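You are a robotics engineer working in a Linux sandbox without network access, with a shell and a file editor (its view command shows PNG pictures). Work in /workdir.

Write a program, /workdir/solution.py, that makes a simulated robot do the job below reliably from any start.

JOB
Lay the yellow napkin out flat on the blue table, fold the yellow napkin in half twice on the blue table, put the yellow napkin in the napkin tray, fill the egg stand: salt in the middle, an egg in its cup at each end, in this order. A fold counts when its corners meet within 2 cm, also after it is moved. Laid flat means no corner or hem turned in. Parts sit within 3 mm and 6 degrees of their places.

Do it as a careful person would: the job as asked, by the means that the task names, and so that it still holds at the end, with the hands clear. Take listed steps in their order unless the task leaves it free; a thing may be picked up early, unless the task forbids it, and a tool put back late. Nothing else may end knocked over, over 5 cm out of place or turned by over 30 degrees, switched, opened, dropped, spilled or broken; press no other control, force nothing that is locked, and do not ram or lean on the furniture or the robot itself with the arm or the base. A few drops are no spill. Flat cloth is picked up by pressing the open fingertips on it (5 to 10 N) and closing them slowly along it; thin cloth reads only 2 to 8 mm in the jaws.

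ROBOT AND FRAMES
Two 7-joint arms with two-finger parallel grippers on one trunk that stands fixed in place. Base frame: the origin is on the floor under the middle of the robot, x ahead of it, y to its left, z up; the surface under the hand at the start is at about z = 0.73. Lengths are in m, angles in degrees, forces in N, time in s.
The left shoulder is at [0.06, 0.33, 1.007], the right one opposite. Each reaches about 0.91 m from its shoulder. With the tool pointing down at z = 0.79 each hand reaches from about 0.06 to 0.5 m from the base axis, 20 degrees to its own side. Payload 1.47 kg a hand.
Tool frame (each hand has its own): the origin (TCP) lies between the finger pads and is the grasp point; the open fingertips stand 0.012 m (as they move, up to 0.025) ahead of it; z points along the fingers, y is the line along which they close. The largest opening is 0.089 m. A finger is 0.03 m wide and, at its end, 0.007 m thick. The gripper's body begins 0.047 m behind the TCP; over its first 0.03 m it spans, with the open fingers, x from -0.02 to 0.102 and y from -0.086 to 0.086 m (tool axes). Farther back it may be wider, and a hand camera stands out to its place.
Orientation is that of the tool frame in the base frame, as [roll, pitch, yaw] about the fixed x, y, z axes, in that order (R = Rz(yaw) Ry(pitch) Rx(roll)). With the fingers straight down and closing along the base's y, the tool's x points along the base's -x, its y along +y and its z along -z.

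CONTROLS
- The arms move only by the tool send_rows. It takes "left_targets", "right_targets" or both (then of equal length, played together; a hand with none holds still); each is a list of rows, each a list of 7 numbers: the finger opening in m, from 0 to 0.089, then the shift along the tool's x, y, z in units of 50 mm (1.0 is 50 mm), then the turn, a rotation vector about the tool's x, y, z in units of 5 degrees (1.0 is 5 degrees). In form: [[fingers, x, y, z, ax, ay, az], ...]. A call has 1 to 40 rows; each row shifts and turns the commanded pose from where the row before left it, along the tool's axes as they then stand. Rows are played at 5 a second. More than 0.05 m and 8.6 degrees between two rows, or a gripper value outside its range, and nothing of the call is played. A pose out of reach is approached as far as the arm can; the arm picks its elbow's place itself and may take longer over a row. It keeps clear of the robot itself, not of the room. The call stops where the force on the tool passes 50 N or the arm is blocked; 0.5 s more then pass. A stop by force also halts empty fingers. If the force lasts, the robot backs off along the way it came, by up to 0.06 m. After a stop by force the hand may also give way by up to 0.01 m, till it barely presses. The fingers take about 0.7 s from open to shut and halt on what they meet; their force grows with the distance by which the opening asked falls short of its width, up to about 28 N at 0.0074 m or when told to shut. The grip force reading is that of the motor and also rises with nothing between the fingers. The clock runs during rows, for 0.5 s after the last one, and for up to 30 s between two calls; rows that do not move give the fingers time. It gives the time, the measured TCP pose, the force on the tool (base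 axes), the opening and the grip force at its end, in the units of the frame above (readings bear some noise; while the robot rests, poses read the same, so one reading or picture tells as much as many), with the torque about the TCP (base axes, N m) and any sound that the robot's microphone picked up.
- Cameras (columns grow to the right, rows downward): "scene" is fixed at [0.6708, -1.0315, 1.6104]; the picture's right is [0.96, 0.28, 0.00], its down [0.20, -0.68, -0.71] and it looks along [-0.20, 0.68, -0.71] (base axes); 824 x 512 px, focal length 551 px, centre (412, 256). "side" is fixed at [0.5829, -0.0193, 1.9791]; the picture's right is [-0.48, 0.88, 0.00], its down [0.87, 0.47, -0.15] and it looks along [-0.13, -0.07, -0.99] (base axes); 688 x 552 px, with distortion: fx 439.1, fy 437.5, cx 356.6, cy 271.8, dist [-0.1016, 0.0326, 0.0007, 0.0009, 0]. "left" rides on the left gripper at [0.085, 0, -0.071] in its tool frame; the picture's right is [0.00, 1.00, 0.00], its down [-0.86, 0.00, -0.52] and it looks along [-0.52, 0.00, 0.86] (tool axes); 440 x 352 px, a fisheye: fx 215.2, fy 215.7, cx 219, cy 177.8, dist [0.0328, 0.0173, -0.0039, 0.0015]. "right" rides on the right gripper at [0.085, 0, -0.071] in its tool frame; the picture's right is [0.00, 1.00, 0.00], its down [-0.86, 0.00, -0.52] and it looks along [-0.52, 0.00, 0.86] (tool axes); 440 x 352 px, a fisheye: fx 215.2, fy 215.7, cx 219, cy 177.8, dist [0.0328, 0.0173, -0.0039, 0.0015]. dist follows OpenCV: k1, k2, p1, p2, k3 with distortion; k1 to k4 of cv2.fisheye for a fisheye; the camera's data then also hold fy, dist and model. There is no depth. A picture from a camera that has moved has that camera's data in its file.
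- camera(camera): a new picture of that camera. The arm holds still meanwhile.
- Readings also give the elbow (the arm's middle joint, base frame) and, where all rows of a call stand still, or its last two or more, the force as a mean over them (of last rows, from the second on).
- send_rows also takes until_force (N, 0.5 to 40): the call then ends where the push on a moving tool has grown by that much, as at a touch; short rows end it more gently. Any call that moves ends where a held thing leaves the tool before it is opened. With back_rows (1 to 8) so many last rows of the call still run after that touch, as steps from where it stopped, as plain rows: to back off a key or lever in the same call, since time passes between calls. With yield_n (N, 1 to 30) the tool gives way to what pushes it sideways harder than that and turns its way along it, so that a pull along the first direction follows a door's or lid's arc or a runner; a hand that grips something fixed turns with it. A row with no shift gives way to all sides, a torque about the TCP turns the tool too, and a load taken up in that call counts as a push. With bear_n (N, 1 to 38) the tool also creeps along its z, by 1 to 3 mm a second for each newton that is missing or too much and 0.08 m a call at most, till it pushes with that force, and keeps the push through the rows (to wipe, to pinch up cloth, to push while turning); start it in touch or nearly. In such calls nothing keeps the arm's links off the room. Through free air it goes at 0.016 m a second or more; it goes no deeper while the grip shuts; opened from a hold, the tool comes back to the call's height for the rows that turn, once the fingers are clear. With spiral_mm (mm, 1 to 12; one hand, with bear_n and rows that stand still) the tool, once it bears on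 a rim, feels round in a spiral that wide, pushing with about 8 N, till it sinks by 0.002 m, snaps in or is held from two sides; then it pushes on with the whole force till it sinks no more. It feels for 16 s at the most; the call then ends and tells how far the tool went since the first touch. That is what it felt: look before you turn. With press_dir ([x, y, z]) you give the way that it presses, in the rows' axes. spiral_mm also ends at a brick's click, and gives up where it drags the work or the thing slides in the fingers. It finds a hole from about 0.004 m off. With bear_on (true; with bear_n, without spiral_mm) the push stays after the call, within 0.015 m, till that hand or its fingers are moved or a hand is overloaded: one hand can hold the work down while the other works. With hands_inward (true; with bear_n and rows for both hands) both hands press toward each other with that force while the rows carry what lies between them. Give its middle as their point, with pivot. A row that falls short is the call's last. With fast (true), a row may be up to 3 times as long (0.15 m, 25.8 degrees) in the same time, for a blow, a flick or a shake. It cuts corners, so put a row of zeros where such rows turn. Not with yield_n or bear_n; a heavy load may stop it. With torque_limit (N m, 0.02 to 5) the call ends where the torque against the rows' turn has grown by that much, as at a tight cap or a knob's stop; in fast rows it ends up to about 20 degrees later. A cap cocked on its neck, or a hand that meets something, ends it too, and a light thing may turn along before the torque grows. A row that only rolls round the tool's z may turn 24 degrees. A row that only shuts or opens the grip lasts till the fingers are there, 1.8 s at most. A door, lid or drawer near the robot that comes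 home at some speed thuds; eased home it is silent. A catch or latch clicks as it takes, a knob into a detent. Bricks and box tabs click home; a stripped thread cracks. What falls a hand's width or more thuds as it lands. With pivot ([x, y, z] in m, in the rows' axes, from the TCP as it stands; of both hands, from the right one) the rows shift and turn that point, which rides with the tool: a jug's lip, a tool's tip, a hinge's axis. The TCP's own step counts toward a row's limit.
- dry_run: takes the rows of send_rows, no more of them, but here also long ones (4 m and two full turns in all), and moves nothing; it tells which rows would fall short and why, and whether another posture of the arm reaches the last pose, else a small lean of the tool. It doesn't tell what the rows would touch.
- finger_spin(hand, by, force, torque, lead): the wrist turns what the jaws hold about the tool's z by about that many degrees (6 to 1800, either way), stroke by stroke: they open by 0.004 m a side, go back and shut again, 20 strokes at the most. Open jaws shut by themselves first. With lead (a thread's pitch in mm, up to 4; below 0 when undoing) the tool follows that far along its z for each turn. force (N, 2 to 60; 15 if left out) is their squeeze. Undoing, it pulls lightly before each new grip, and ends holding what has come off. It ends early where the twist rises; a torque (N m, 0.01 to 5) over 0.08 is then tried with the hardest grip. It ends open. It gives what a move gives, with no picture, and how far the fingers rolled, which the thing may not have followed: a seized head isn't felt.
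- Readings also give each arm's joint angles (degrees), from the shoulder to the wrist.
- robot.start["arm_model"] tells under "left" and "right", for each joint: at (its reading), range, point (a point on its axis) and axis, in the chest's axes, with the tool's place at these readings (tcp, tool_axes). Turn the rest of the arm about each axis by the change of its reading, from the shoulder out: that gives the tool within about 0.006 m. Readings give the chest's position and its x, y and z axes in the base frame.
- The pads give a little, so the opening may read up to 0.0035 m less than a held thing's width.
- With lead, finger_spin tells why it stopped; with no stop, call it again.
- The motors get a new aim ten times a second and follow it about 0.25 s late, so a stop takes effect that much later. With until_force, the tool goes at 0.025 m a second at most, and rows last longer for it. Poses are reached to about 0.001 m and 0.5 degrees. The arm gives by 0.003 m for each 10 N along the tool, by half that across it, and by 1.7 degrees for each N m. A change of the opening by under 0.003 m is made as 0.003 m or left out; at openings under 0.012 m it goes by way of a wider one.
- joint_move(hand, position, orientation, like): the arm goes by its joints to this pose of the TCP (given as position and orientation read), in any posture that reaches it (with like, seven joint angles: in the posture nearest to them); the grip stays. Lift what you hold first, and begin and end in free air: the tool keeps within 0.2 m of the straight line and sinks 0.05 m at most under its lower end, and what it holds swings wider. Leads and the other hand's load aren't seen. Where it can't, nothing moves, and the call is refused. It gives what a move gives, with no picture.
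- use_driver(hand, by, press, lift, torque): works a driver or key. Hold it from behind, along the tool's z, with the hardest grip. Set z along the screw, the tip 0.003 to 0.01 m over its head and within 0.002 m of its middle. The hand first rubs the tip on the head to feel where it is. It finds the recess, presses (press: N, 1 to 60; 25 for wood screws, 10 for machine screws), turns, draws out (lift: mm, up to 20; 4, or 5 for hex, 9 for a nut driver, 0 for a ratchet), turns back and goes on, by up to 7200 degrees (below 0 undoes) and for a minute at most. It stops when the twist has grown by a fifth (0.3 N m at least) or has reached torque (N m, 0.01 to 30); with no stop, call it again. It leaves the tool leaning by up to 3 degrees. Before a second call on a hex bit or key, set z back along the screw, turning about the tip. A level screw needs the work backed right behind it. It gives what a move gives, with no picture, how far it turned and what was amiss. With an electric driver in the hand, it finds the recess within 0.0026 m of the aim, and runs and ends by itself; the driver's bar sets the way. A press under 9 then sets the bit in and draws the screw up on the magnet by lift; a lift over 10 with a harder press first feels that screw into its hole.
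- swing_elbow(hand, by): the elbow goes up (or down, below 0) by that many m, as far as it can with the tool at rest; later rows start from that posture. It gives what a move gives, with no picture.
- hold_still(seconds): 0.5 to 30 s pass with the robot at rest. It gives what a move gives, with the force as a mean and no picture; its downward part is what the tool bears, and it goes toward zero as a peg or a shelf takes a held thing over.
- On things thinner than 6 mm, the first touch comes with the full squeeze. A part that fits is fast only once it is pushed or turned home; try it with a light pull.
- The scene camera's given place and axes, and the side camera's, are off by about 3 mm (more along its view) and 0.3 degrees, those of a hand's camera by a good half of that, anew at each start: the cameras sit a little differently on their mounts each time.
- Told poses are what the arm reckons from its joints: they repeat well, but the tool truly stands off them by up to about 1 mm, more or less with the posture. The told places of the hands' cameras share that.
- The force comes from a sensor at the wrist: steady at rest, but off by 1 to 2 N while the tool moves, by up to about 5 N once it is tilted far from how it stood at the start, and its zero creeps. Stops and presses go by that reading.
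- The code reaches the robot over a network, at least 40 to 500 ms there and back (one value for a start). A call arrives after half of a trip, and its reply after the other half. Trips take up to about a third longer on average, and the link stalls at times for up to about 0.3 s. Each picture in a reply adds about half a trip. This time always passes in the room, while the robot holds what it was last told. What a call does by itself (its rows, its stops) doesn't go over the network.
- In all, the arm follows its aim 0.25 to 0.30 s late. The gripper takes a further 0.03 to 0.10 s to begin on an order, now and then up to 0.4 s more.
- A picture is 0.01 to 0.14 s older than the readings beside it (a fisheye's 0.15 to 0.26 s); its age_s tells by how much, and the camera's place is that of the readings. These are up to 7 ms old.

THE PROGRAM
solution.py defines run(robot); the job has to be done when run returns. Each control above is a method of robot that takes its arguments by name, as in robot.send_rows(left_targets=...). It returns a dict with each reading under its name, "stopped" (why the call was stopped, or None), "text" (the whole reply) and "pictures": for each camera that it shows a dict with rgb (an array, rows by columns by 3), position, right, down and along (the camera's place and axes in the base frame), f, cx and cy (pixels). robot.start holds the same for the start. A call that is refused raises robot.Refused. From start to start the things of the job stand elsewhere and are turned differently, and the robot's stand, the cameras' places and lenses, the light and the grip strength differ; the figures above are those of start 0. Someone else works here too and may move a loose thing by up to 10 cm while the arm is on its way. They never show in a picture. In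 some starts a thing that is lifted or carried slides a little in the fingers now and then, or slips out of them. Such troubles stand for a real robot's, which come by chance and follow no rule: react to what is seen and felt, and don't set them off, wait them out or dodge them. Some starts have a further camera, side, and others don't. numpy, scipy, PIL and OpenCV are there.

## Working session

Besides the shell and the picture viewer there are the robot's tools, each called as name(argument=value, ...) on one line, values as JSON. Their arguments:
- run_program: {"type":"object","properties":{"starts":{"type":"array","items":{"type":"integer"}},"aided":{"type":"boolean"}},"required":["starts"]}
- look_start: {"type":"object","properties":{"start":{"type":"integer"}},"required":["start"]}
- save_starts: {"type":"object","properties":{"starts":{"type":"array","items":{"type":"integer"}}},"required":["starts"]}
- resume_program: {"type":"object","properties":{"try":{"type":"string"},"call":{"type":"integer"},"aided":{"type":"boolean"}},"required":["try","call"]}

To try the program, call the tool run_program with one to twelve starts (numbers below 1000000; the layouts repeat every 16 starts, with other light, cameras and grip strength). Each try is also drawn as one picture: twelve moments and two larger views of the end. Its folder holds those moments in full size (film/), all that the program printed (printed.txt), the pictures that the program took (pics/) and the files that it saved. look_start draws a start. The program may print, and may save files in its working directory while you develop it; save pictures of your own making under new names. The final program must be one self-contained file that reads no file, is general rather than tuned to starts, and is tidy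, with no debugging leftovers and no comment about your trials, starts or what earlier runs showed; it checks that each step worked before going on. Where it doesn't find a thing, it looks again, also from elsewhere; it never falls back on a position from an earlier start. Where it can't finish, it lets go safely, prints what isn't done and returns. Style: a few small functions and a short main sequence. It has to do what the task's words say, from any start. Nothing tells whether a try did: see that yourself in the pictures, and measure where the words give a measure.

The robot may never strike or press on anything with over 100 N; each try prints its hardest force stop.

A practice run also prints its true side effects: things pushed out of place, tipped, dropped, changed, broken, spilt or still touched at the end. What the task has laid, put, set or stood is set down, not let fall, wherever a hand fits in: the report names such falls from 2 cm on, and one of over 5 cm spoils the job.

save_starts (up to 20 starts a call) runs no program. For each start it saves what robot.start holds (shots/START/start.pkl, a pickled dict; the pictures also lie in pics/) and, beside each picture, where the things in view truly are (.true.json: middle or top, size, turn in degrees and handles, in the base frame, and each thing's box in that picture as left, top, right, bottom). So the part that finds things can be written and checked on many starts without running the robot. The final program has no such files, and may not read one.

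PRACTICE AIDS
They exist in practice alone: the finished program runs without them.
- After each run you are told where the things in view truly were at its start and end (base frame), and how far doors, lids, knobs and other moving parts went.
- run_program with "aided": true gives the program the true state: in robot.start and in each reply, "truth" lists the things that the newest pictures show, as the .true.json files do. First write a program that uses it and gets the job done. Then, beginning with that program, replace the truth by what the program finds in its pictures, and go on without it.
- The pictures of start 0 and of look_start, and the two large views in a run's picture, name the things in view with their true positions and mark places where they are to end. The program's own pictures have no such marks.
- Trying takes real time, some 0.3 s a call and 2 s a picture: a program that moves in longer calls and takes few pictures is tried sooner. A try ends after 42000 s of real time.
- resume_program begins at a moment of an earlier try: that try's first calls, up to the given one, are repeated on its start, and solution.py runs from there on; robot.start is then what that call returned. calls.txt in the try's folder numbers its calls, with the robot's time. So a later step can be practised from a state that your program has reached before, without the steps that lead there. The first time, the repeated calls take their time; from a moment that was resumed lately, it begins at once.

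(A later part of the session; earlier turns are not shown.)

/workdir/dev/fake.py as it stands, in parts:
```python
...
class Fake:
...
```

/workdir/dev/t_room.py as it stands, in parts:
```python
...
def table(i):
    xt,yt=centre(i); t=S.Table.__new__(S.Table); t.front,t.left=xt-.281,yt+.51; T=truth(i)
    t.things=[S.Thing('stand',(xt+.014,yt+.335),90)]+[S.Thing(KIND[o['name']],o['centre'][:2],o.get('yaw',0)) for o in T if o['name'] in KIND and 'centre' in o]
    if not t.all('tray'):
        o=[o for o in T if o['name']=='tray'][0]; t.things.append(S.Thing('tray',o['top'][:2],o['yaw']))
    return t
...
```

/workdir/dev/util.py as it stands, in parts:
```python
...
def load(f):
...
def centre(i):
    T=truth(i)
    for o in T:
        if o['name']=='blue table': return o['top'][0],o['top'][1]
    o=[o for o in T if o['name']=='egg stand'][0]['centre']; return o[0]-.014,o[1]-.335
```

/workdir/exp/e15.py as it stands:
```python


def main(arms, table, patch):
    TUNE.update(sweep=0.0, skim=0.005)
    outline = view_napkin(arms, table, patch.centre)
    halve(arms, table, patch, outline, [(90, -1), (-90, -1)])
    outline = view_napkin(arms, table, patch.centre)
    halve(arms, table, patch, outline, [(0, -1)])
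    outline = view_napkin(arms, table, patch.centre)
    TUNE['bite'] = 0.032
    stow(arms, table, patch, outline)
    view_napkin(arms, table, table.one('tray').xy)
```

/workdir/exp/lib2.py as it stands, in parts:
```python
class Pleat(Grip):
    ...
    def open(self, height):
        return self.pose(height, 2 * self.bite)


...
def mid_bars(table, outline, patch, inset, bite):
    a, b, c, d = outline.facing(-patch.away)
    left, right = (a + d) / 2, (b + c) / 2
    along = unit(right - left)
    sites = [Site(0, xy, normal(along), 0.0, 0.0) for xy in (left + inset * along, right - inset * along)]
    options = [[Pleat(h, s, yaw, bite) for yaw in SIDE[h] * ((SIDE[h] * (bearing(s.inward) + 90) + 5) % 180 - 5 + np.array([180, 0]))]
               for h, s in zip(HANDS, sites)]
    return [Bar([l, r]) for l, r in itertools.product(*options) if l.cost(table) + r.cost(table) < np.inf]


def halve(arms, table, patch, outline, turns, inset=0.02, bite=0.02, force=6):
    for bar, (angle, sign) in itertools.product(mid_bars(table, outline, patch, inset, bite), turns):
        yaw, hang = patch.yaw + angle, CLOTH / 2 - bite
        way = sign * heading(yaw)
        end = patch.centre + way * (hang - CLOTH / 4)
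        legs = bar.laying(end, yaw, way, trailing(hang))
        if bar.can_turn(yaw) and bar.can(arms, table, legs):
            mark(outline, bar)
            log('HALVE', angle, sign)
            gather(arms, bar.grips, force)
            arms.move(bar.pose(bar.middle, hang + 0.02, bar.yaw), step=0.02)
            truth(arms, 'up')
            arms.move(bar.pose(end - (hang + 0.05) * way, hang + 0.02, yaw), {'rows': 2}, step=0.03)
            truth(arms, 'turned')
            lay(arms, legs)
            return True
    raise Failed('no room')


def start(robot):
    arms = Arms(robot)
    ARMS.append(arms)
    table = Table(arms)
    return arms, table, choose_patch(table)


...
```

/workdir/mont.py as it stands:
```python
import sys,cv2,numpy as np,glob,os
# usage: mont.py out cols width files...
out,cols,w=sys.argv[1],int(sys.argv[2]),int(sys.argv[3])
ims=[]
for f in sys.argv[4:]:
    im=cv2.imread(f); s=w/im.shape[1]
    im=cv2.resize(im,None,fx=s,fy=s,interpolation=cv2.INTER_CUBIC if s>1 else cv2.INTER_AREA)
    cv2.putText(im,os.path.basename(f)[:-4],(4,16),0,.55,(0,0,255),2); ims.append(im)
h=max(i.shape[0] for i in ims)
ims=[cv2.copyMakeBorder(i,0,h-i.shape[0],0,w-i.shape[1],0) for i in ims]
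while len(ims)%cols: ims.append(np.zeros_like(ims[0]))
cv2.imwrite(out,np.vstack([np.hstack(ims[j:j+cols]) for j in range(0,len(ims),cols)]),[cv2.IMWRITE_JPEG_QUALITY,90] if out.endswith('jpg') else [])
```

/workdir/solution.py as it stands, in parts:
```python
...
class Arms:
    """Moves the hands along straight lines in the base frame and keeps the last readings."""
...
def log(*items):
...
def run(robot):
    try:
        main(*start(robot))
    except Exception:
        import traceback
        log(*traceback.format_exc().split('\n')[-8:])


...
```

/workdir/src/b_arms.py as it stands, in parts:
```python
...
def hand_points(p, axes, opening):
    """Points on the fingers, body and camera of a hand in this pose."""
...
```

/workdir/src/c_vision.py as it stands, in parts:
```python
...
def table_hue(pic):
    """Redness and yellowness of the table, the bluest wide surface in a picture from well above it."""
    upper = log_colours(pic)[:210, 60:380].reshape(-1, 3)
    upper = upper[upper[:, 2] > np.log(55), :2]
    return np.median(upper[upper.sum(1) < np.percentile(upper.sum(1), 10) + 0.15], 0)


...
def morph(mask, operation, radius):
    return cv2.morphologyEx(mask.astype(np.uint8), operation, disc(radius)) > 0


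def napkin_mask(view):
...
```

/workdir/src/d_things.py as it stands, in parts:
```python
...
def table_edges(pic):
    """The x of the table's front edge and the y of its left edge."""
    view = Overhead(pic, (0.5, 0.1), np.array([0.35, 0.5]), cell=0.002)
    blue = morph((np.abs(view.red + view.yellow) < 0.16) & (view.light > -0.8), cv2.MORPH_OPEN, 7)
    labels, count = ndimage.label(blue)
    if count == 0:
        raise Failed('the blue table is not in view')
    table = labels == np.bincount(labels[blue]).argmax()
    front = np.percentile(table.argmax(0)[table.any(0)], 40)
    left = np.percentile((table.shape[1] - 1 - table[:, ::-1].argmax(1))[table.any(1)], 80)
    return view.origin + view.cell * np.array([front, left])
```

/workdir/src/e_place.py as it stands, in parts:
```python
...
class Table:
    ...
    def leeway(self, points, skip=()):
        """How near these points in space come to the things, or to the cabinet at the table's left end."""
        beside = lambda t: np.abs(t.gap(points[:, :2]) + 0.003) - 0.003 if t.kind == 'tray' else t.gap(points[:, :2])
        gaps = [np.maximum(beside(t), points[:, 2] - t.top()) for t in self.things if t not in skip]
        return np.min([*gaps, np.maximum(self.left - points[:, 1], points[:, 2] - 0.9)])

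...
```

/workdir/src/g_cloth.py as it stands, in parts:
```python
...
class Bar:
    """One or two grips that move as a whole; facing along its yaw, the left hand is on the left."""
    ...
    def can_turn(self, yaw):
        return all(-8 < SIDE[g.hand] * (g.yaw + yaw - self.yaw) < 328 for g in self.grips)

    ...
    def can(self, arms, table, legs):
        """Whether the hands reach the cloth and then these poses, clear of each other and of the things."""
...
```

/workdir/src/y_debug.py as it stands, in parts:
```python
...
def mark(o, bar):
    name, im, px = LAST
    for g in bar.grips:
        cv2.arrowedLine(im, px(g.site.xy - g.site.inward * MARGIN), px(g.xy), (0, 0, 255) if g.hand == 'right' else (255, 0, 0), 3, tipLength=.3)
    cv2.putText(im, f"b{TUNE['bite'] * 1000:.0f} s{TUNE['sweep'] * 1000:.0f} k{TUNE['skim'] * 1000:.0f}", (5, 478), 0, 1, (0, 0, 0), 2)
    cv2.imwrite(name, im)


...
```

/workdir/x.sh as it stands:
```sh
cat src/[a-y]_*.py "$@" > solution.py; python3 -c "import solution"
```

```bash
cd /workdir; cat runs/015_start12/log.txt | cut -c1-250; ls runs/015_start12 runs/015_start12/pics; cat runs/015_start12/calls.txt | tail -12
```

```text
 108.8 SHORT {'left': [-0.002, -0.003, -0.0], 'right': [-0.044, 0.003, 0.002]} ['right hand out of reach, approached as far as the arm can: row 5 (row 5: the arm is stretched; short by 0.044 m and 0.0 degrees)']
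 113.0 SHORT {'left': [-0.044, 0.019, 0.0]} ['left hand out of reach, approached as far as the arm can: row 1 (row 1: joint 1 at its end (1 is at the shoulder); short by 0.01 m and 15.0 degrees)']
 119.7 SHORT {'left': [-0.109, 0.067, -0.002]} ['left hand out of reach, approached as far as the arm can: row 1 (row 1: joint 1 at its end (1 is at the shoulder); short by 0.025 m and 17.0 degrees)']
 119.7     table = Table(arms)   File "solution.py", line 492, in __init__     self.survey(arms, {'left': SMALL, 'right': ['tray']})     ~~~~~~~~~~~^^^^^^^^^^^^^^^^^^^^^^^^^^^^^^^^^^^^^^^^^^   File "solution.py", line 518, in survey     raise Failed(
runs/015_start12:
calls.txt
film
film.png
log.txt
pics
printed.txt
solution.py

runs/015_start12/pics:
076_right.json
076_right.png
078_left.json
078_left.png
081_left.json
081_left.png
082_right.json
082_right.png
084_left.json
084_left.png
087_left.json
087_left.png
089_left.json
089_left.png
61 100.9 s camera
62 104.8 s send_rows
63 105.0 s camera
64 108.8 s send_rows
65 108.9 s camera
66 111.2 s camera
67 113.0 s send_rows
68 113.2 s camera
69 116.4 s send_rows
70 116.6 s camera
71 119.7 s send_rows
72 119.8 s camera
```

```bash
cd /workdir; python3 mont.py v/m.jpg 3 600 runs/015_start12/pics/0{78,81,82,84,87,89}*.png; cat dev/util.py
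```

```text
import json,cv2,numpy as np,glob,pickle
def load(f):
    d=json.load(open(f[:-4]+'.json'))
    d={k:(np.array(v) if isinstance(v,list) else v) for k,v in d.items()}
    d['rgb']=cv2.imread(f)[:,:,::-1].copy()
    if f.endswith(('left.png','right.png')):
        import os,sys; sys.path.insert(0,'/workdir'); import solution
        first=sorted(glob.glob(os.path.dirname(f)+'/*_'+f.split('_')[-1]))[:2][-1]
        d['hue']=solution.table_hue(dict(rgb=cv2.imread(first)[:,:,::-1]))
    return d
def truth(i):
    out={}
    for f in glob.glob(f'/workdir/shots/{i}/pics/*.true.json'):
        for o in json.load(open(f))['things']:
            out[(o['name'],tuple(o.get('centre',o.get('top'))))]=o
    return list(out.values())
def sheet(ims,cols,path):
    h=max(i.shape[0] for i in ims); w=max(i.shape[1] for i in ims)
    ims=[cv2.copyMakeBorder(i,0,h-i.shape[0]+2,0,w-i.shape[1]+2,0) for i in ims]
    while len(ims)%cols: ims.append(np.zeros_like(ims[0]))
    cv2.imwrite(path,np.vstack([np.hstack(ims[j:j+cols]) for j in range(0,len(ims),cols)])[:,:,::-1])
def project(pic,pts):
    v=np.asarray(pts,float)-pic['position']
    x,y,z=v@pic['right'],v@pic['down'],v@pic['along']
    r=np.maximum(np.hypot(x,y),1e-9)
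    k=pic.get('dist',[0]*5)
    if pic.get('model')=='fisheye':
        t=np.arctan2(r,z); s=t*np.polyval([k[3],k[2],k[1],k[0],1],t*t)/r
    else:
        z=np.maximum(z,1e-6); s=np.polyval([k[1],k[0],1],(r/z)**2)/z
    return np.stack([pic['cx']+pic['f']*s*x,pic['cy']+pic.get('fy',pic['f'])*s*y],-1)
def overhead(pic,x0,x1,y0,y1,z=.73,res=.001):
    X,Y=np.meshgrid(np.arange(x1,x0,-res),np.arange(y1,y0,-res),indexing='ij')
    uv=project(pic,np.stack([X,Y,np.full_like(X,z)],-1)).astype(np.float32)
    return cv2.remap(pic['rgb'],uv[...,0]-.5,uv[...,1]-.5,cv2.INTER_CUBIC)
def centre(i):
    T=truth(i)
    for o in T:
        if o['name']=='blue table': return o['top'][0],o['top'][1]
    o=[o for o in T if o['name']=='egg stand'][0]['centre']; return o[0]-.014,o[1]-.335
```

View /workdir/v/m.jpg

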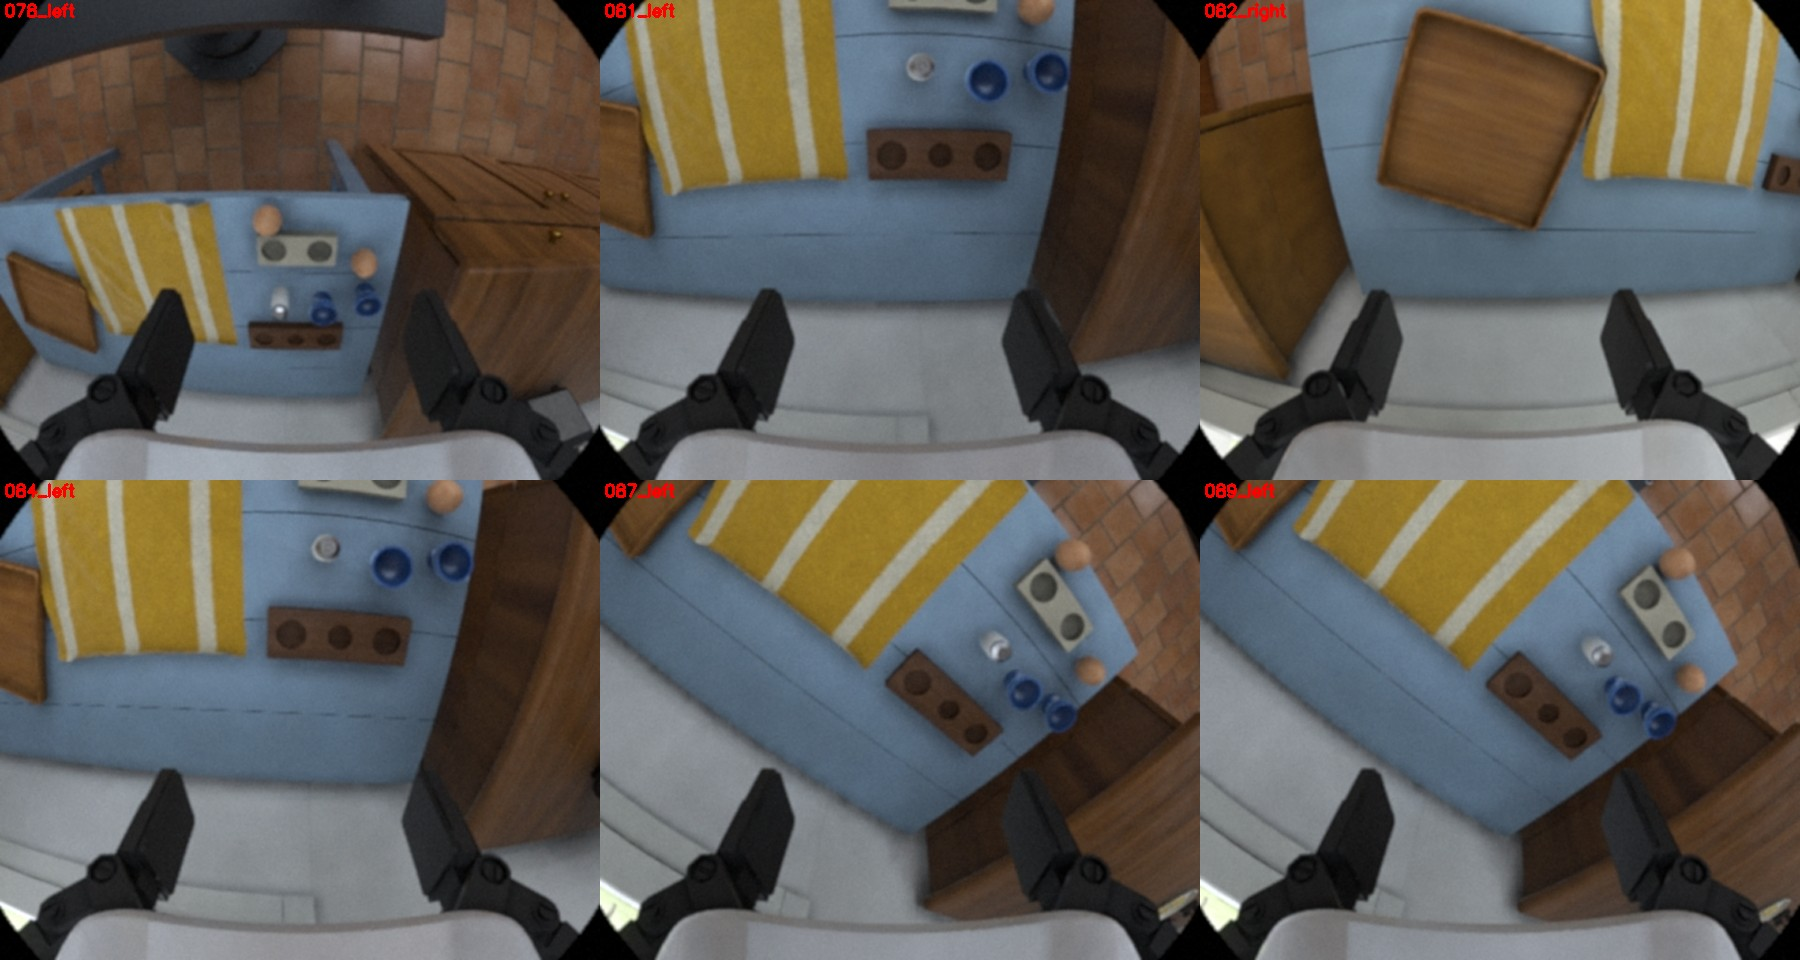

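```bash
cd /workdir; python3 - <<'E'
import re
p='src/d_things.py'; s=open(p).read()
s=s.replace("blue = morph((np.abs(view.red + view.yellow) < 0.16) & (view.light > -0.8), cv2.MORPH_OPEN, 7)",
"blue = morph((np.abs(view.red + view.yellow) < 0.16) & (view.light > -0.8), cv2.MORPH_OPEN, 7)\n    blue |= morph(napkin_mask(view), cv2.MORPH_DILATE, 1)")
open(p,'w').write(s)
E
sh x.sh exp/lib2.py exp/e15.py; cat > dev/t_edges.py <<'E'
import sys,glob; sys.path[:0]=['/workdir','/workdir/dev']
from util import *; import solution as S
for d in sorted(glob.glob('/workdir/runs/01[045]_*')):
    f=sorted(glob.glob(d+'/pics/*_left.png')); f=f[0] if '015' in d else f[1]
    p=load(f); p['hue']=S.table_hue(p); i=int(d.split('start')[1])%16
    try: c=centre(i); print(d[-11:],np.round((S.table_edges(p)-(c[0]-.281,c[1]+.51))*1000),end=' | ')
    except Exception as e: print(d,e)
E
python3 dev/t_edges.py
```

```text
/010_start0 [-2.  7.] | /010_start1 [-6.  5.] | 010_start11 [-8.  5.] | 010_start14 [-10.   3.] | 010_start17 [-10.   1.] | 010_start21 [-4.  3.] | 010_start23 [-6.  5.] | /010_start3 [-4.  3.] | /010_start4 [-12. -36.] | /010_start5 [-2.  3.] | /010_start6 [-14.   1.] | /010_start9 [-4.  3.] | /014_start0 [-2.  7.] | /014_start1 [-6.  5.] | 014_start10 [-6.  1.] | 014_start12 [-14.   3.] | 014_start14 [-8.  3.] | /014_start2 [-6.  3.] | /014_start3 [-4.  3.] | /014_start4 [-12. -36.] | /014_start5 [-2.  3.] | /014_start7 [-10.   5.] | /014_start8 [-4.  1.] | /014_start9 [-4.  3.] | 015_start12 [4. 3.] | 
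```

resume_program(try="014_start12", call=61, aided=true)

```text
start 12: the program ran to its end; ended at 114 s after 7 calls; force stops 0; side effects: none; picture: runs/016_start12/film.png
truly, at the start (base frame, m): yellow napkin middle [0.696, -0.058, 0.748], its own corners [[0.765, -0.05, 0.731], [0.751, -0.138, 0.738], [0.677, -0.128, 0.738], [0.694, 0.047, 0.731]], 20% lying open; blue table top [0.701, -0.065, 0.73], turned -90.0 degrees; tray top [0.678, -0.331, 0.736], turned -109.0 degrees; egg cup middle [0.597, 0.397, 0.753], turned 177.0 degrees; boiled egg middle [0.516, 0.381, 0.758], turned -133.0 degrees; egg cup middle [0.755, 0.12, 0.753], turned 128.0 degrees; boiled egg middle [0.442, 0.225, 0.758], turned -25.0 degrees; salt shaker middle [0.603, 0.241, 0.76], turned 26.0 degrees; pulp egg holder middle [0.5, 0.27, 0.74], turned -90.0 degrees; napkin tray middle [0.678, -0.331, 0.744], turned -109.0 degrees
truly, at the end (base frame, m): yellow napkin middle [0.59, -0.027, 0.732], its own corners [[0.75, 0.144, 0.742], [0.752, -0.188, 0.738], [0.428, -0.199, 0.736], [0.422, 0.13, 0.731]], 94% lying open; blue table top [0.701, -0.065, 0.73], turned -90.0 degrees; tray top [0.678, -0.331, 0.736], turned -109.0 degrees; egg cup middle [0.597, 0.397, 0.753], turned 177.0 degrees; boiled egg middle [0.516, 0.381, 0.758], turned -133.0 degrees; egg cup middle [0.616, 0.319, 0.753], turned 98.0 degrees; boiled egg middle [0.442, 0.225, 0.758], turned -25.0 degrees; salt shaker middle [0.603, 0.241, 0.76], turned 26.0 degrees; pulp egg holder middle [0.5, 0.27, 0.74], turned -90.0 degrees; napkin tray middle [0.678, -0.331, 0.744], turned -109.0 degrees
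truly, parts that move: terrace window handle turns from 0 (shut) to 90 (open) degrees: 0 at the start, 0 to 0 on the way, 0 at the end
```

```bash
cd /workdir; cat runs/016_start12/log.txt | cut -c1-250
```

```text
 113.8 SHORT {'left': [-0.0, 0.0, -0.0], 'right': [0.001, -0.021, -0.002]} ['right hand out of reach, approached as far as the arm can: row 13 (row 13: joint 1 at its end (1 is at the shoulder); short by 0.021 m and 20.0 degrees)']
 113.8 view 1 0.996 [0.333, 0.326, 0.325, 0.332] [4.0, 0.0, 3.0, 3.0] own=[[0.75, 0.144, 0.742], [0.752, -0.188, 0.738], [0.428, -0.199, 0.736], [0.422, 0.13, 0.731]] top=0.753 open=0.94
 113.8     ~~~~^^^^^^^^^^^^^^^   File "solution.py", line 1430, in main     halve(arms, table, patch, outline, [(90, -1), (-90, -1)])     ~~~~~^^^^^^^^^^^^^^^^^^^^^^^^^^^^^^^^^^^^^^^^^^^^^^^^^^^^   File "solution.py", line 1409, in halve     raise Fa
```

```bash
cd /workdir; cat dev/fake.py; ls runs/016_start12/pics; cat > dev/t_replay.py <<'E'
"""runs solution.run offline on the hand pictures of a run folder"""
import sys,os,time,glob
sys.path[:0]=['/workdir','/workdir/dev']
os.makedirs('/tmp/fk',exist_ok=True); d=os.path.abspath(sys.argv[1]); os.chdir('/tmp/fk'); os.system('rm -f /tmp/fk/*')
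from fake import Fake
from util import load
import solution as S
pics={h:[load(f) for f in sorted(glob.glob(d+f'/pics/*_{h}.png'))] for h in S.HANDS}
skip={'left':int(sys.argv[2]),'right':int(sys.argv[3])}
def picture(self,hand):
    p=pics[hand][min(skip[hand],len(pics[hand])-1)]; skip[hand]+=1
    self.state['pictures']={hand:p}
    return dict(p,hue=self.hue.setdefault(hand,S.table_hue(p)))
S.Arms.picture=picture
S.run(Fake(0,pics['right']))
os.system("sed 's/own=.*//' log.txt | cut -c1-250 | tail -30")
E
```

```text
"""kinematic stand-in for syntax checks; napkin views come from a list of pictures"""
import numpy as np,pickle,sys
from scipy.spatial.transform import Rotation as R
from util import truth,load
class Fake:
    class Refused(Exception): pass
    def __init__(s,i,pics=None):
        s.start=pickle.load(open(f'/workdir/shots/{i}/start.pkl','rb')); s.start['truth']=truth(i); s.r=dict(s.start); s.pics=pics or []
    def play(s,k,r):
        n=0; f=3 if k.get('fast') else 1
        for h in('left','right'):
            rows=k.get(h+'_targets')
            if not rows: continue
            assert len(rows)<=40; n=len(rows)
            p=np.array(r[h+'_position']); A=R.from_euler('xyz',r[h+'_orientation'],degrees=True)
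            for w in rows:
                assert np.linalg.norm(w[1:4])<=f*1.0001 and np.linalg.norm(w[4:])*5<=f*8.6 and 0<=w[0]<=.089,w
                p=p+A.apply(np.array(w[1:4])*.05); A=A*R.from_rotvec(np.array(w[4:])*5,degrees=True)
            r[h+'_position']=p.tolist(); r[h+'_orientation']=A.as_euler('xyz',degrees=True).tolist(); r[h+'_width']=max(.002,w[0])
        r['time']+=.2*n+.6
    def send_rows(s,**k):
        s.play(k,s.r); return dict(s.r)
    def dry_run(s,**k):
        s.play(dict(k,fast=True),dict(s.r)); return dict(text='every row is in reach')
    def camera(s,camera):
        s.r['time']+=.4
        napkin=camera=='right' and s.pics and abs(s.r['right_position'][2]-1.079)<.003
        r=dict(s.r); r['pictures']={camera:s.pics.pop(0) if napkin else dict(s.start['pictures'][camera])}; return r
077_right.json
077_right.png
079_left.json
079_left.png
082_left.json
082_left.png
083_right.json
083_right.png
086_right.json
086_right.png
```

```bash
cd /workdir; python3 - <<'E'
p='exp/lib2.py'; s=open(p).read()
s=s.replace("""    return [Bar([l, r]) for l, r""","""    log('costs', [[(round(g.yaw), g.reached, round(table.leeway(hand_points(*g.open(0))), 3)) for g in o] for o in options])
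    return [Bar([l, r]) for l, r""")
s=s.replace("""        if bar.can_turn(yaw) and bar.can(arms, table, legs):
            mark(outline, bar)
            log('HALVE'""","""        log('try', angle, bar.can_turn(yaw), [round(min(table.leeway(hand_points(*p)) for p in leg.values()), 3) for leg in legs])
        if bar.can_turn(yaw) and bar.can(arms, table, legs):
            mark(outline, bar)
            log('HALVE'""")
open(p,'w').write(s)
E
sh x.sh exp/lib2.py exp/e15.py; python3 dev/t_replay.py runs/016_start12 0 1
```

```text
   7.0 view 1 0.996 [0.333, 0.326, 0.325, 0.332] [4.0, 0.0, 3.0, 3.0] 
   7.0 costs [[(271, np.True_, np.float64(0.012)), (91, np.True_, np.float64(0.055))], [(-269, np.True_, np.float64(0.002)), (-89, np.True_, np.float64(0.002))]]
   7.0     ~~~~^^^^^^^^^^^^^^^   File "/workdir/solution.py", line 1432, in main     halve(arms, table, patch, outline, [(90, -1), (-90, -1)])     ~~~~~^^^^^^^^^^^^^^^^^^^^^^^^^^^^^^^^^^^^^^^^^^^^^^^^^^^^   File "/workdir/solution.py", line 1411, in 
```

```bash
cd /workdir; python3 - <<'E'
p='exp/lib2.py'; s=open(p).read()
s=s.replace("itertools.product(mid_bars(table, outline, patch, inset, bite), turns)","itertools.product([b for more in (0, 0.008, 0.016) for b in mid_bars(table, outline, patch, inset + more, bite)], turns)")
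s=s.replace("""    log('costs', [[(round(g.yaw), g.reached, round(table.leeway(hand_points(*g.open(0))), 3)) for g in o] for o in options])\n""","")
s=s.replace("[round(min(table.leeway(hand_points(*p)) for p in leg.values()), 3) for leg in legs]","[round(float(min(table.leeway(hand_points(*p)) for p in leg.values())), 3) for leg in legs]")
open(p,'w').write(s)
E
sh x.sh exp/lib2.py exp/e15.py; python3 dev/t_replay.py runs/016_start12 0 1 | head
```

```text
   7.0 view 1 0.996 [0.333, 0.326, 0.325, 0.332] [4.0, 0.0, 3.0, 3.0] 
   7.0 try 90 False [0.099, 0.113, 0.102, 0.082, 0.079, 0.079, 0.083, 0.108]
   7.0 try -90 False [0.127, 0.131, 0.104, 0.067, 0.055, 0.055, 0.069, 0.091]
   7.0 try 90 False [0.099, 0.113, 0.102, 0.077, 0.077, 0.077, 0.081, 0.108]
   7.0 try -90 True [0.127, 0.131, 0.104, 0.067, 0.055, 0.055, 0.069, 0.091]
   7.0 HALVE -90 -1
  14.8 gather [('l', [0.581, 0.102], 271), ('r', [0.587, -0.155], -89)] [0.002, 0.002] [0.002, 0.002]
  17.2 TRUTH up 
  21.4 TRUTH turned 
  29.6 view 6 0.996 [0.333, 0.326, 0.325, 0.332] [4.0, 0.0, 3.0, 3.0] 
```

resume_program(try="014_start12", call=61, aided=true)

```text
start 12: the program ran to its end; ended at 196 s after 66 calls; force stops 0; side effects: none; picture: runs/017_start12/film.png
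truly, at the start (base frame, m): yellow napkin middle [0.696, -0.058, 0.748], its own corners [[0.765, -0.05, 0.731], [0.751, -0.138, 0.738], [0.677, -0.128, 0.738], [0.694, 0.047, 0.731]], 20% lying open; blue table top [0.701, -0.065, 0.73], turned -90.0 degrees; tray top [0.678, -0.331, 0.736], turned -109.0 degrees; egg cup middle [0.597, 0.397, 0.753], turned 177.0 degrees; boiled egg middle [0.516, 0.381, 0.758], turned -133.0 degrees; egg cup middle [0.755, 0.12, 0.753], turned 128.0 degrees; boiled egg middle [0.442, 0.225, 0.758], turned -25.0 degrees; salt shaker middle [0.603, 0.241, 0.76], turned 26.0 degrees; pulp egg holder middle [0.5, 0.27, 0.74], turned -90.0 degrees; napkin tray middle [0.678, -0.331, 0.744], turned -109.0 degrees
truly, at the end (base frame, m): yellow napkin middle [0.721, -0.289, 0.75], its own corners [[0.746, -0.424, 0.744], [0.748, -0.41, 0.737], [0.693, -0.165, 0.73], [0.757, -0.207, 0.733]], 27% lying open; blue table top [0.701, -0.065, 0.73], turned -90.0 degrees; tray top [0.678, -0.331, 0.736], turned -109.0 degrees; egg cup middle [0.597, 0.397, 0.753], turned 177.0 degrees; boiled egg middle [0.516, 0.381, 0.758], turned -133.0 degrees; egg cup middle [0.616, 0.319, 0.753], turned 98.0 degrees; boiled egg middle [0.442, 0.225, 0.758], turned -25.0 degrees; salt shaker middle [0.603, 0.241, 0.76], turned 26.0 degrees; napkin tray middle [0.678, -0.331, 0.744], turned -109.0 degrees; terrace window handle middle [0.925, -0.378, 1.349], turned to 0.0 degrees (shut 0.0, open 90.0)
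truly, parts that move: terrace window handle turns from 0 (shut) to 90 (open) degrees: 0 at the start, 0 to 0 on the way, 0 at the end
```

```bash
cd /workdir; cat runs/017_start12/log.txt | cut -c1-250
```

```text
 114.1 SHORT {'left': [0.0, 0.001, 0.0], 'right': [0.001, -0.021, -0.002]} ['right hand out of reach, approached as far as the arm can: row 13 (row 13: joint 1 at its end (1 is at the shoulder); short by 0.021 m and 20.0 degrees)']
 114.1 view 1 0.992 [0.333, 0.325, 0.325, 0.332] [5.0, 0.0, 4.0, 3.0] own=[[0.75, 0.144, 0.742], [0.752, -0.188, 0.738], [0.428, -0.199, 0.736], [0.422, 0.13, 0.731]] top=0.753 open=0.94
 114.1 try 90 False [0.099, 0.113, 0.102, 0.082, 0.079, 0.079, 0.083, 0.108]
 114.1 try -90 False [0.127, 0.131, 0.104, 0.067, 0.055, 0.055, 0.069, 0.091]
 114.1 try 90 False [0.099, 0.113, 0.102, 0.077, 0.077, 0.077, 0.081, 0.108]
 114.1 try -90 True [0.127, 0.131, 0.104, 0.067, 0.055, 0.055, 0.069, 0.091]
 114.1 HALVE -90 -1
 130.0 gather [('l', [0.582, 0.103], 271), ('r', [0.587, -0.154], -89)] [0.0067, 0.008] [0.0021, 0.0017]
 132.5 TRUTH up own=[[0.604, 0.144, 0.747], [0.628, -0.18, 0.753], [0.579, -0.2, 0.747], [0.581, 0.126, 0.74]] top=0.912 open=0.1
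 136.8 TRUTH turned own=[[0.786, -0.149, 0.771], [0.454, -0.162, 0.749], [0.444, -0.133, 0.746], [0.771, -0.126, 0.76]] top=0.925 open=0.12
 147.5 SHORT {'left': [0.002, -0.001, 0.002], 'right': [-0.012, 0.007, -0.02]} ['right hand out of reach, approached as far as the arm can: row 6 (row 6: joint 1 at its end (1 is at the shoulder); short by 0.025 m and 8.0 degrees)']
 147.5 view 6 0.502 [0.159, 0.34, 0.166, 0.331] [1.0, 4.0, 3.0, 3.0] own=[[0.775, -0.088, 0.741], [0.44, -0.086, 0.74], [0.43, -0.078, 0.731], [0.766, -0.089, 0.732]] top=0.754 open=0.48
 147.5 try 0 True [0.13, 0.1, 0.064, 0.05, 0.05, 0.05, 0.069, 0.101]
 147.5 HALVE 0 -1
 157.2 gather [('l', [0.602, 0.055], 269), ('r', [0.6, -0.067], -271)] [0.004, 0.0023] [0.0017, 0.0023]
 159.8 TRUTH up own=[[0.632, -0.096, 0.749], [0.576, -0.085, 0.748], [0.528, -0.029, 0.731], [0.654, 0.013, 0.733]] top=0.91 open=0.16
 162.0 TRUTH turned own=[[0.775, -0.084, 0.75], [0.737, -0.077, 0.747], [0.65, 0.008, 0.731], [0.731, 0.019, 0.733]] top=0.91 open=0.15
 171.1 SHORT {'left': [0.001, 0.001, 0.001], 'right': [-0.006, -0.002, -0.018]} ['right hand out of reach, approached as far as the arm can: row 4 (row 4: joint 1 at its end (1 is at the shoulder); short by 0.018 m and 0.0 degrees)']
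 171.1 view 11 0.336 [0.184, 0.216, 0.181, 0.223] [37.0, 7.0, 12.0, 14.0] own=[[0.698, -0.095, 0.74], [0.698, -0.078, 0.731], [0.637, 0.002, 0.731], [0.742, 0.083, 0.733]] top=0.766 open=0.31
 181.7 pinch {'bite': 0.032, 'sweep': 0.0, 'skim': 0.005} [('r', [0.569, -0.009], -101, [0.0, 0.0])] [0.0021] [0.0021]
 184.2 SHORT {'right': [-0.144, 0.376, -0.018]} ['right hand out of reach, approached as far as the arm can: row 8 (row 8: joint 1 at its end (1 is at the shoulder); short by 0.025 m and 0.0 degrees)']
 195.5 view 15 0.296 [0.18, 0.339, 0.259, 0.084] [12.0, 20.0, 99.0, 5.0] own=[[0.746, -0.424, 0.744], [0.748, -0.41, 0.737], [0.693, -0.165, 0.73], [0.757, -0.207, 0.733]] top=0.778 open=0.27
```

```bash
cd /workdir; python3 mont.py v/a.png 4 480 runs/017_start12/nap_*; python3 mont.py v/b.png 4 480 runs/017_start12/peek_0[2-9]* runs/017_start12/peek_10*; python3 -c "
import cv2,numpy as np
cv2.imwrite('v/m.jpg',np.vstack([cv2.imread('v/a.png'),cv2.imread('v/b.png')]))"
```

```text
(no output)
```

View /workdir/v/m.jpg

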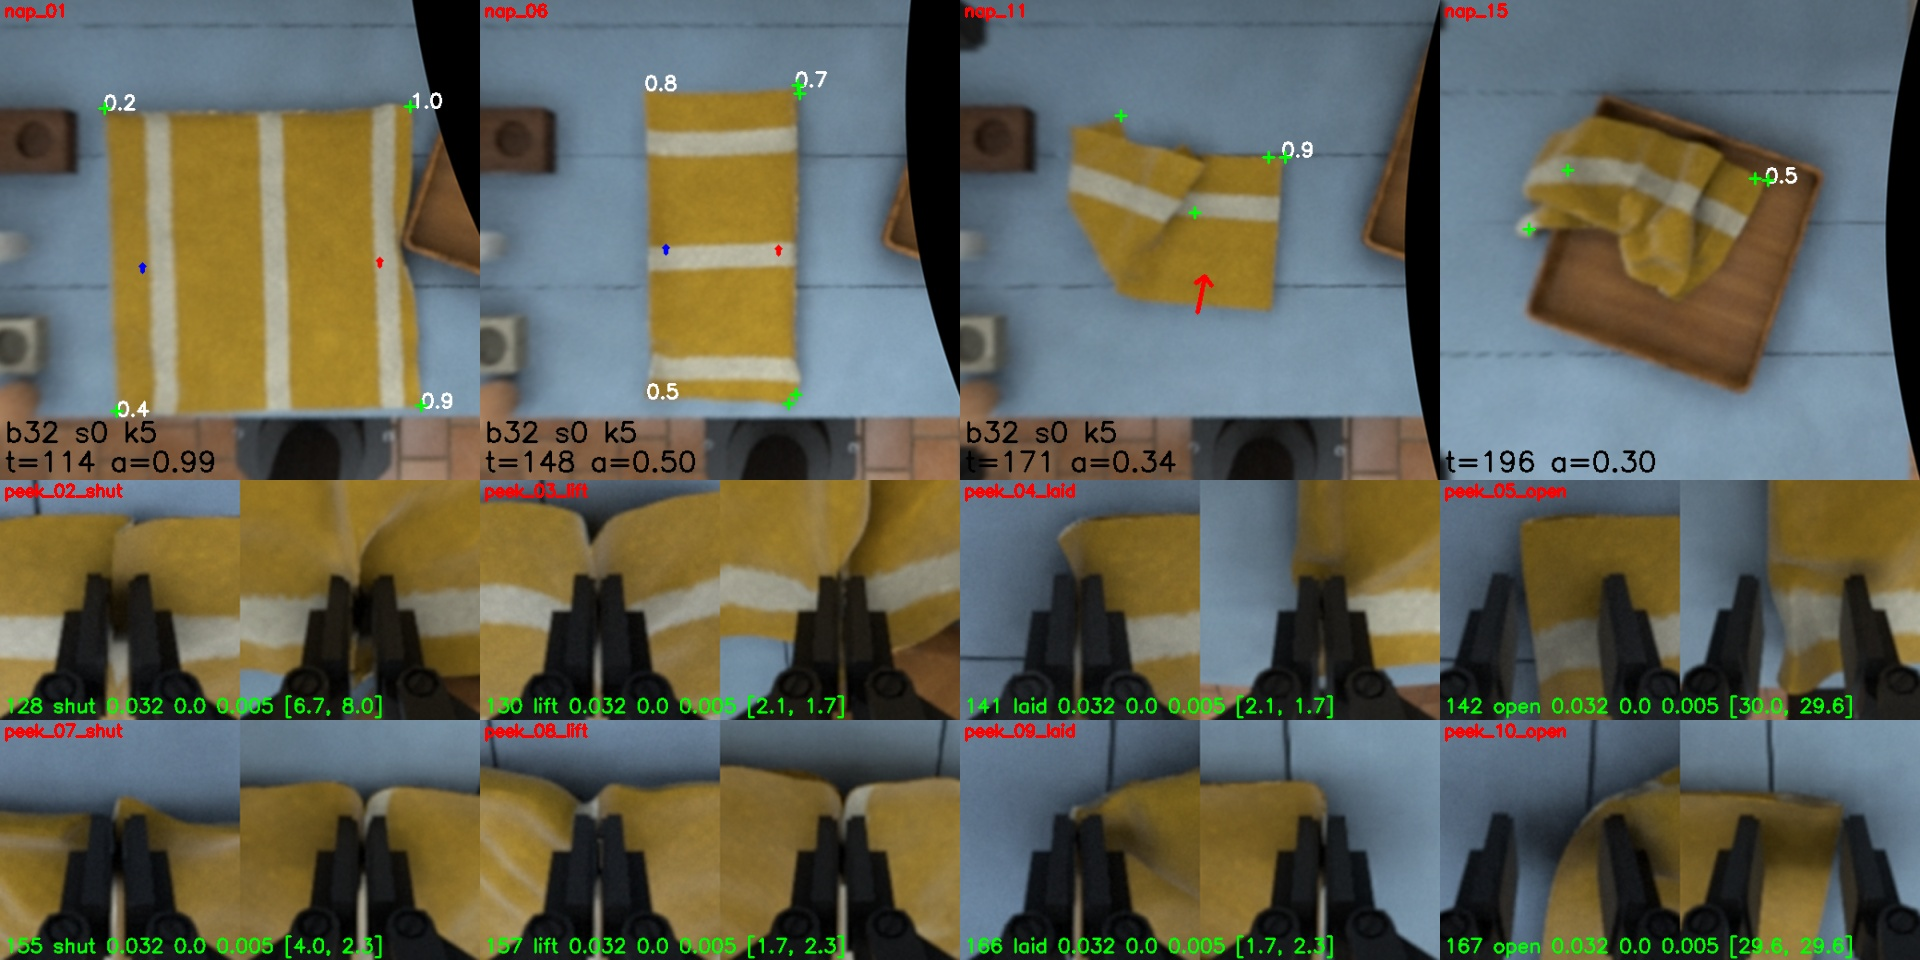

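```bash
cd /workdir
python3 - <<'E'
import pickle,numpy as np
s=pickle.load(open('shots/0/start.pkl','rb'))
np.set_printoptions(precision=3,suppress=True)
m=s['arm_model']
for h in m:
    print(h, type(m[h]))
    x=m[h]
    if isinstance(x,dict):
        for k,v in x.items():
            if isinstance(v,list) and isinstance(v[0],dict):
                for j in v: print('  ',j)
            else: print(k,v)
print([k for k in s])
E
grep -n "camera" runs/017_start12/calls.txt | sed -n 1,60p | awk '{print $1,$2}' | tr '\n' ' '
```

```text
left <class 'dict'>
at [32.68, -8.58, 7.55, 109.67, 1.13, 78.89, -140.11]
range [[-175.0, 175.0], [-116.0, 118.0], [-175.0, 175.0], [-3.0, 181.0], [-175.0, 175.0], [-95.0, 178.0], [-175.0, 175.0]]
point [[0.06, 0.33, 0.0], [0.06, 0.33, 0.0], [0.0232, 0.3536, 0.2897], [0.0628, 0.32, 0.2975], [0.331, 0.0936, 0.3072], [0.331, 0.0936, 0.3072], [0.3892, 0.0449, 0.2101]]
axis [[0.0, 0.0, -1.0], [0.5399, 0.8417, 0.0], [0.1256, -0.0805, -0.9888], [0.6446, 0.7643, 0.0196], [-0.7524, 0.6296, 0.1936], [0.6418, 0.7669, 0.0002], [0.0006, -0.0008, 1.0]]
slides [False, False, False, False, False, False, False]
tcp [0.3892, 0.045, 0.0603]
tool_axes [[-1.0, 0.0006, 0.0006], [0.0006, 1.0, 0.0008], [-0.0006, 0.0008, -1.0]]
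right <class 'dict'>
at [58.19, -42.79, -32.82, 127.27, -21.63, 90.51, -147.43]
range [[-175.0, 175.0], [-116.0, 118.0], [-175.0, 175.0], [-3.0, 181.0], [-175.0, 175.0], [-95.0, 178.0], [-175.0, 175.0]]
point [[0.06, -0.33, 0.0], [0.06, -0.33, 0.0], [-0.0449, -0.4991, 0.215], [-0.0037, -0.4866, 0.245], [0.2995, -0.3263, 0.3204], [0.2995, -0.3263, 0.3204], [0.3636, -0.2853, 0.2235]]
axis [[0.0, 0.0, 1.0], [-0.8498, 0.5271, 0.0], [-0.3581, -0.5773, 0.7339], [-0.5045, 0.781, 0.3682], [0.8421, 0.5393, 0.0099], [-0.5393, 0.8421, -0.0005], [0.0011, 0.0001, -1.0]]
slides [False, False, False, False, False, False, False]
tcp [0.3638, -0.2853, 0.0737]
tool_axes [[-1.0, -0.0012, -0.0011], [-0.0012, 1.0, 0.0001], [0.0011, 0.0001, -1.0]]
['stopped', 'text', 'time', 'left_position', 'left_orientation', 'left_force', 'left_torque', 'left_width', 'left_grasp_force', 'left_joint angles', 'left_elbow', 'right_position', 'right_orientation', 'right_force', 'right_torque', 'right_width', 'right_grasp_force', 'right_joint angles', 'right_elbow', 'chest position', 'chest axes', 'pictures', 'arm_model']
2:2 1.6 4:4 4.0 5:5 6.6 7:7 10.2 9:9 14.3 11:11 17.5 13:13 20.7 21:21 38.3 23:23 44.6 29:29 54.2 30:30 54.5 33:33 60.6 35:35 65.9 36:36 66.1 38:38 67.8 39:39 68.0 42:42 73.1 48:48 82.7 49:49 82.9 52:52 88.4 54:54 93.1 55:55 93.3 57:57 94.8 58:58 95.0 61:61 100.9 63:63 105.0 65:65 107.3 66:66 109.9 68:68 114.2 73:73 127.9 74:74 128.1 76:76 130.1 77:77 130.3 79:79 132.7 81:81 136.9 83:83 141.0 84:84 141.2 86:86 142.7 87:87 142.9 90:90 147.6 95:95 155.1 96:96 155.3 98:98 157.4 99:99 157.6 101:101 159.9 103:103 162.2 105:105 165.7 106:106 165.9 108:108 167.4 109:109 167.6 112:112 171.3 119:119 181.8 122:122 189.6 124:124 191.1 127:127 195.6 
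```

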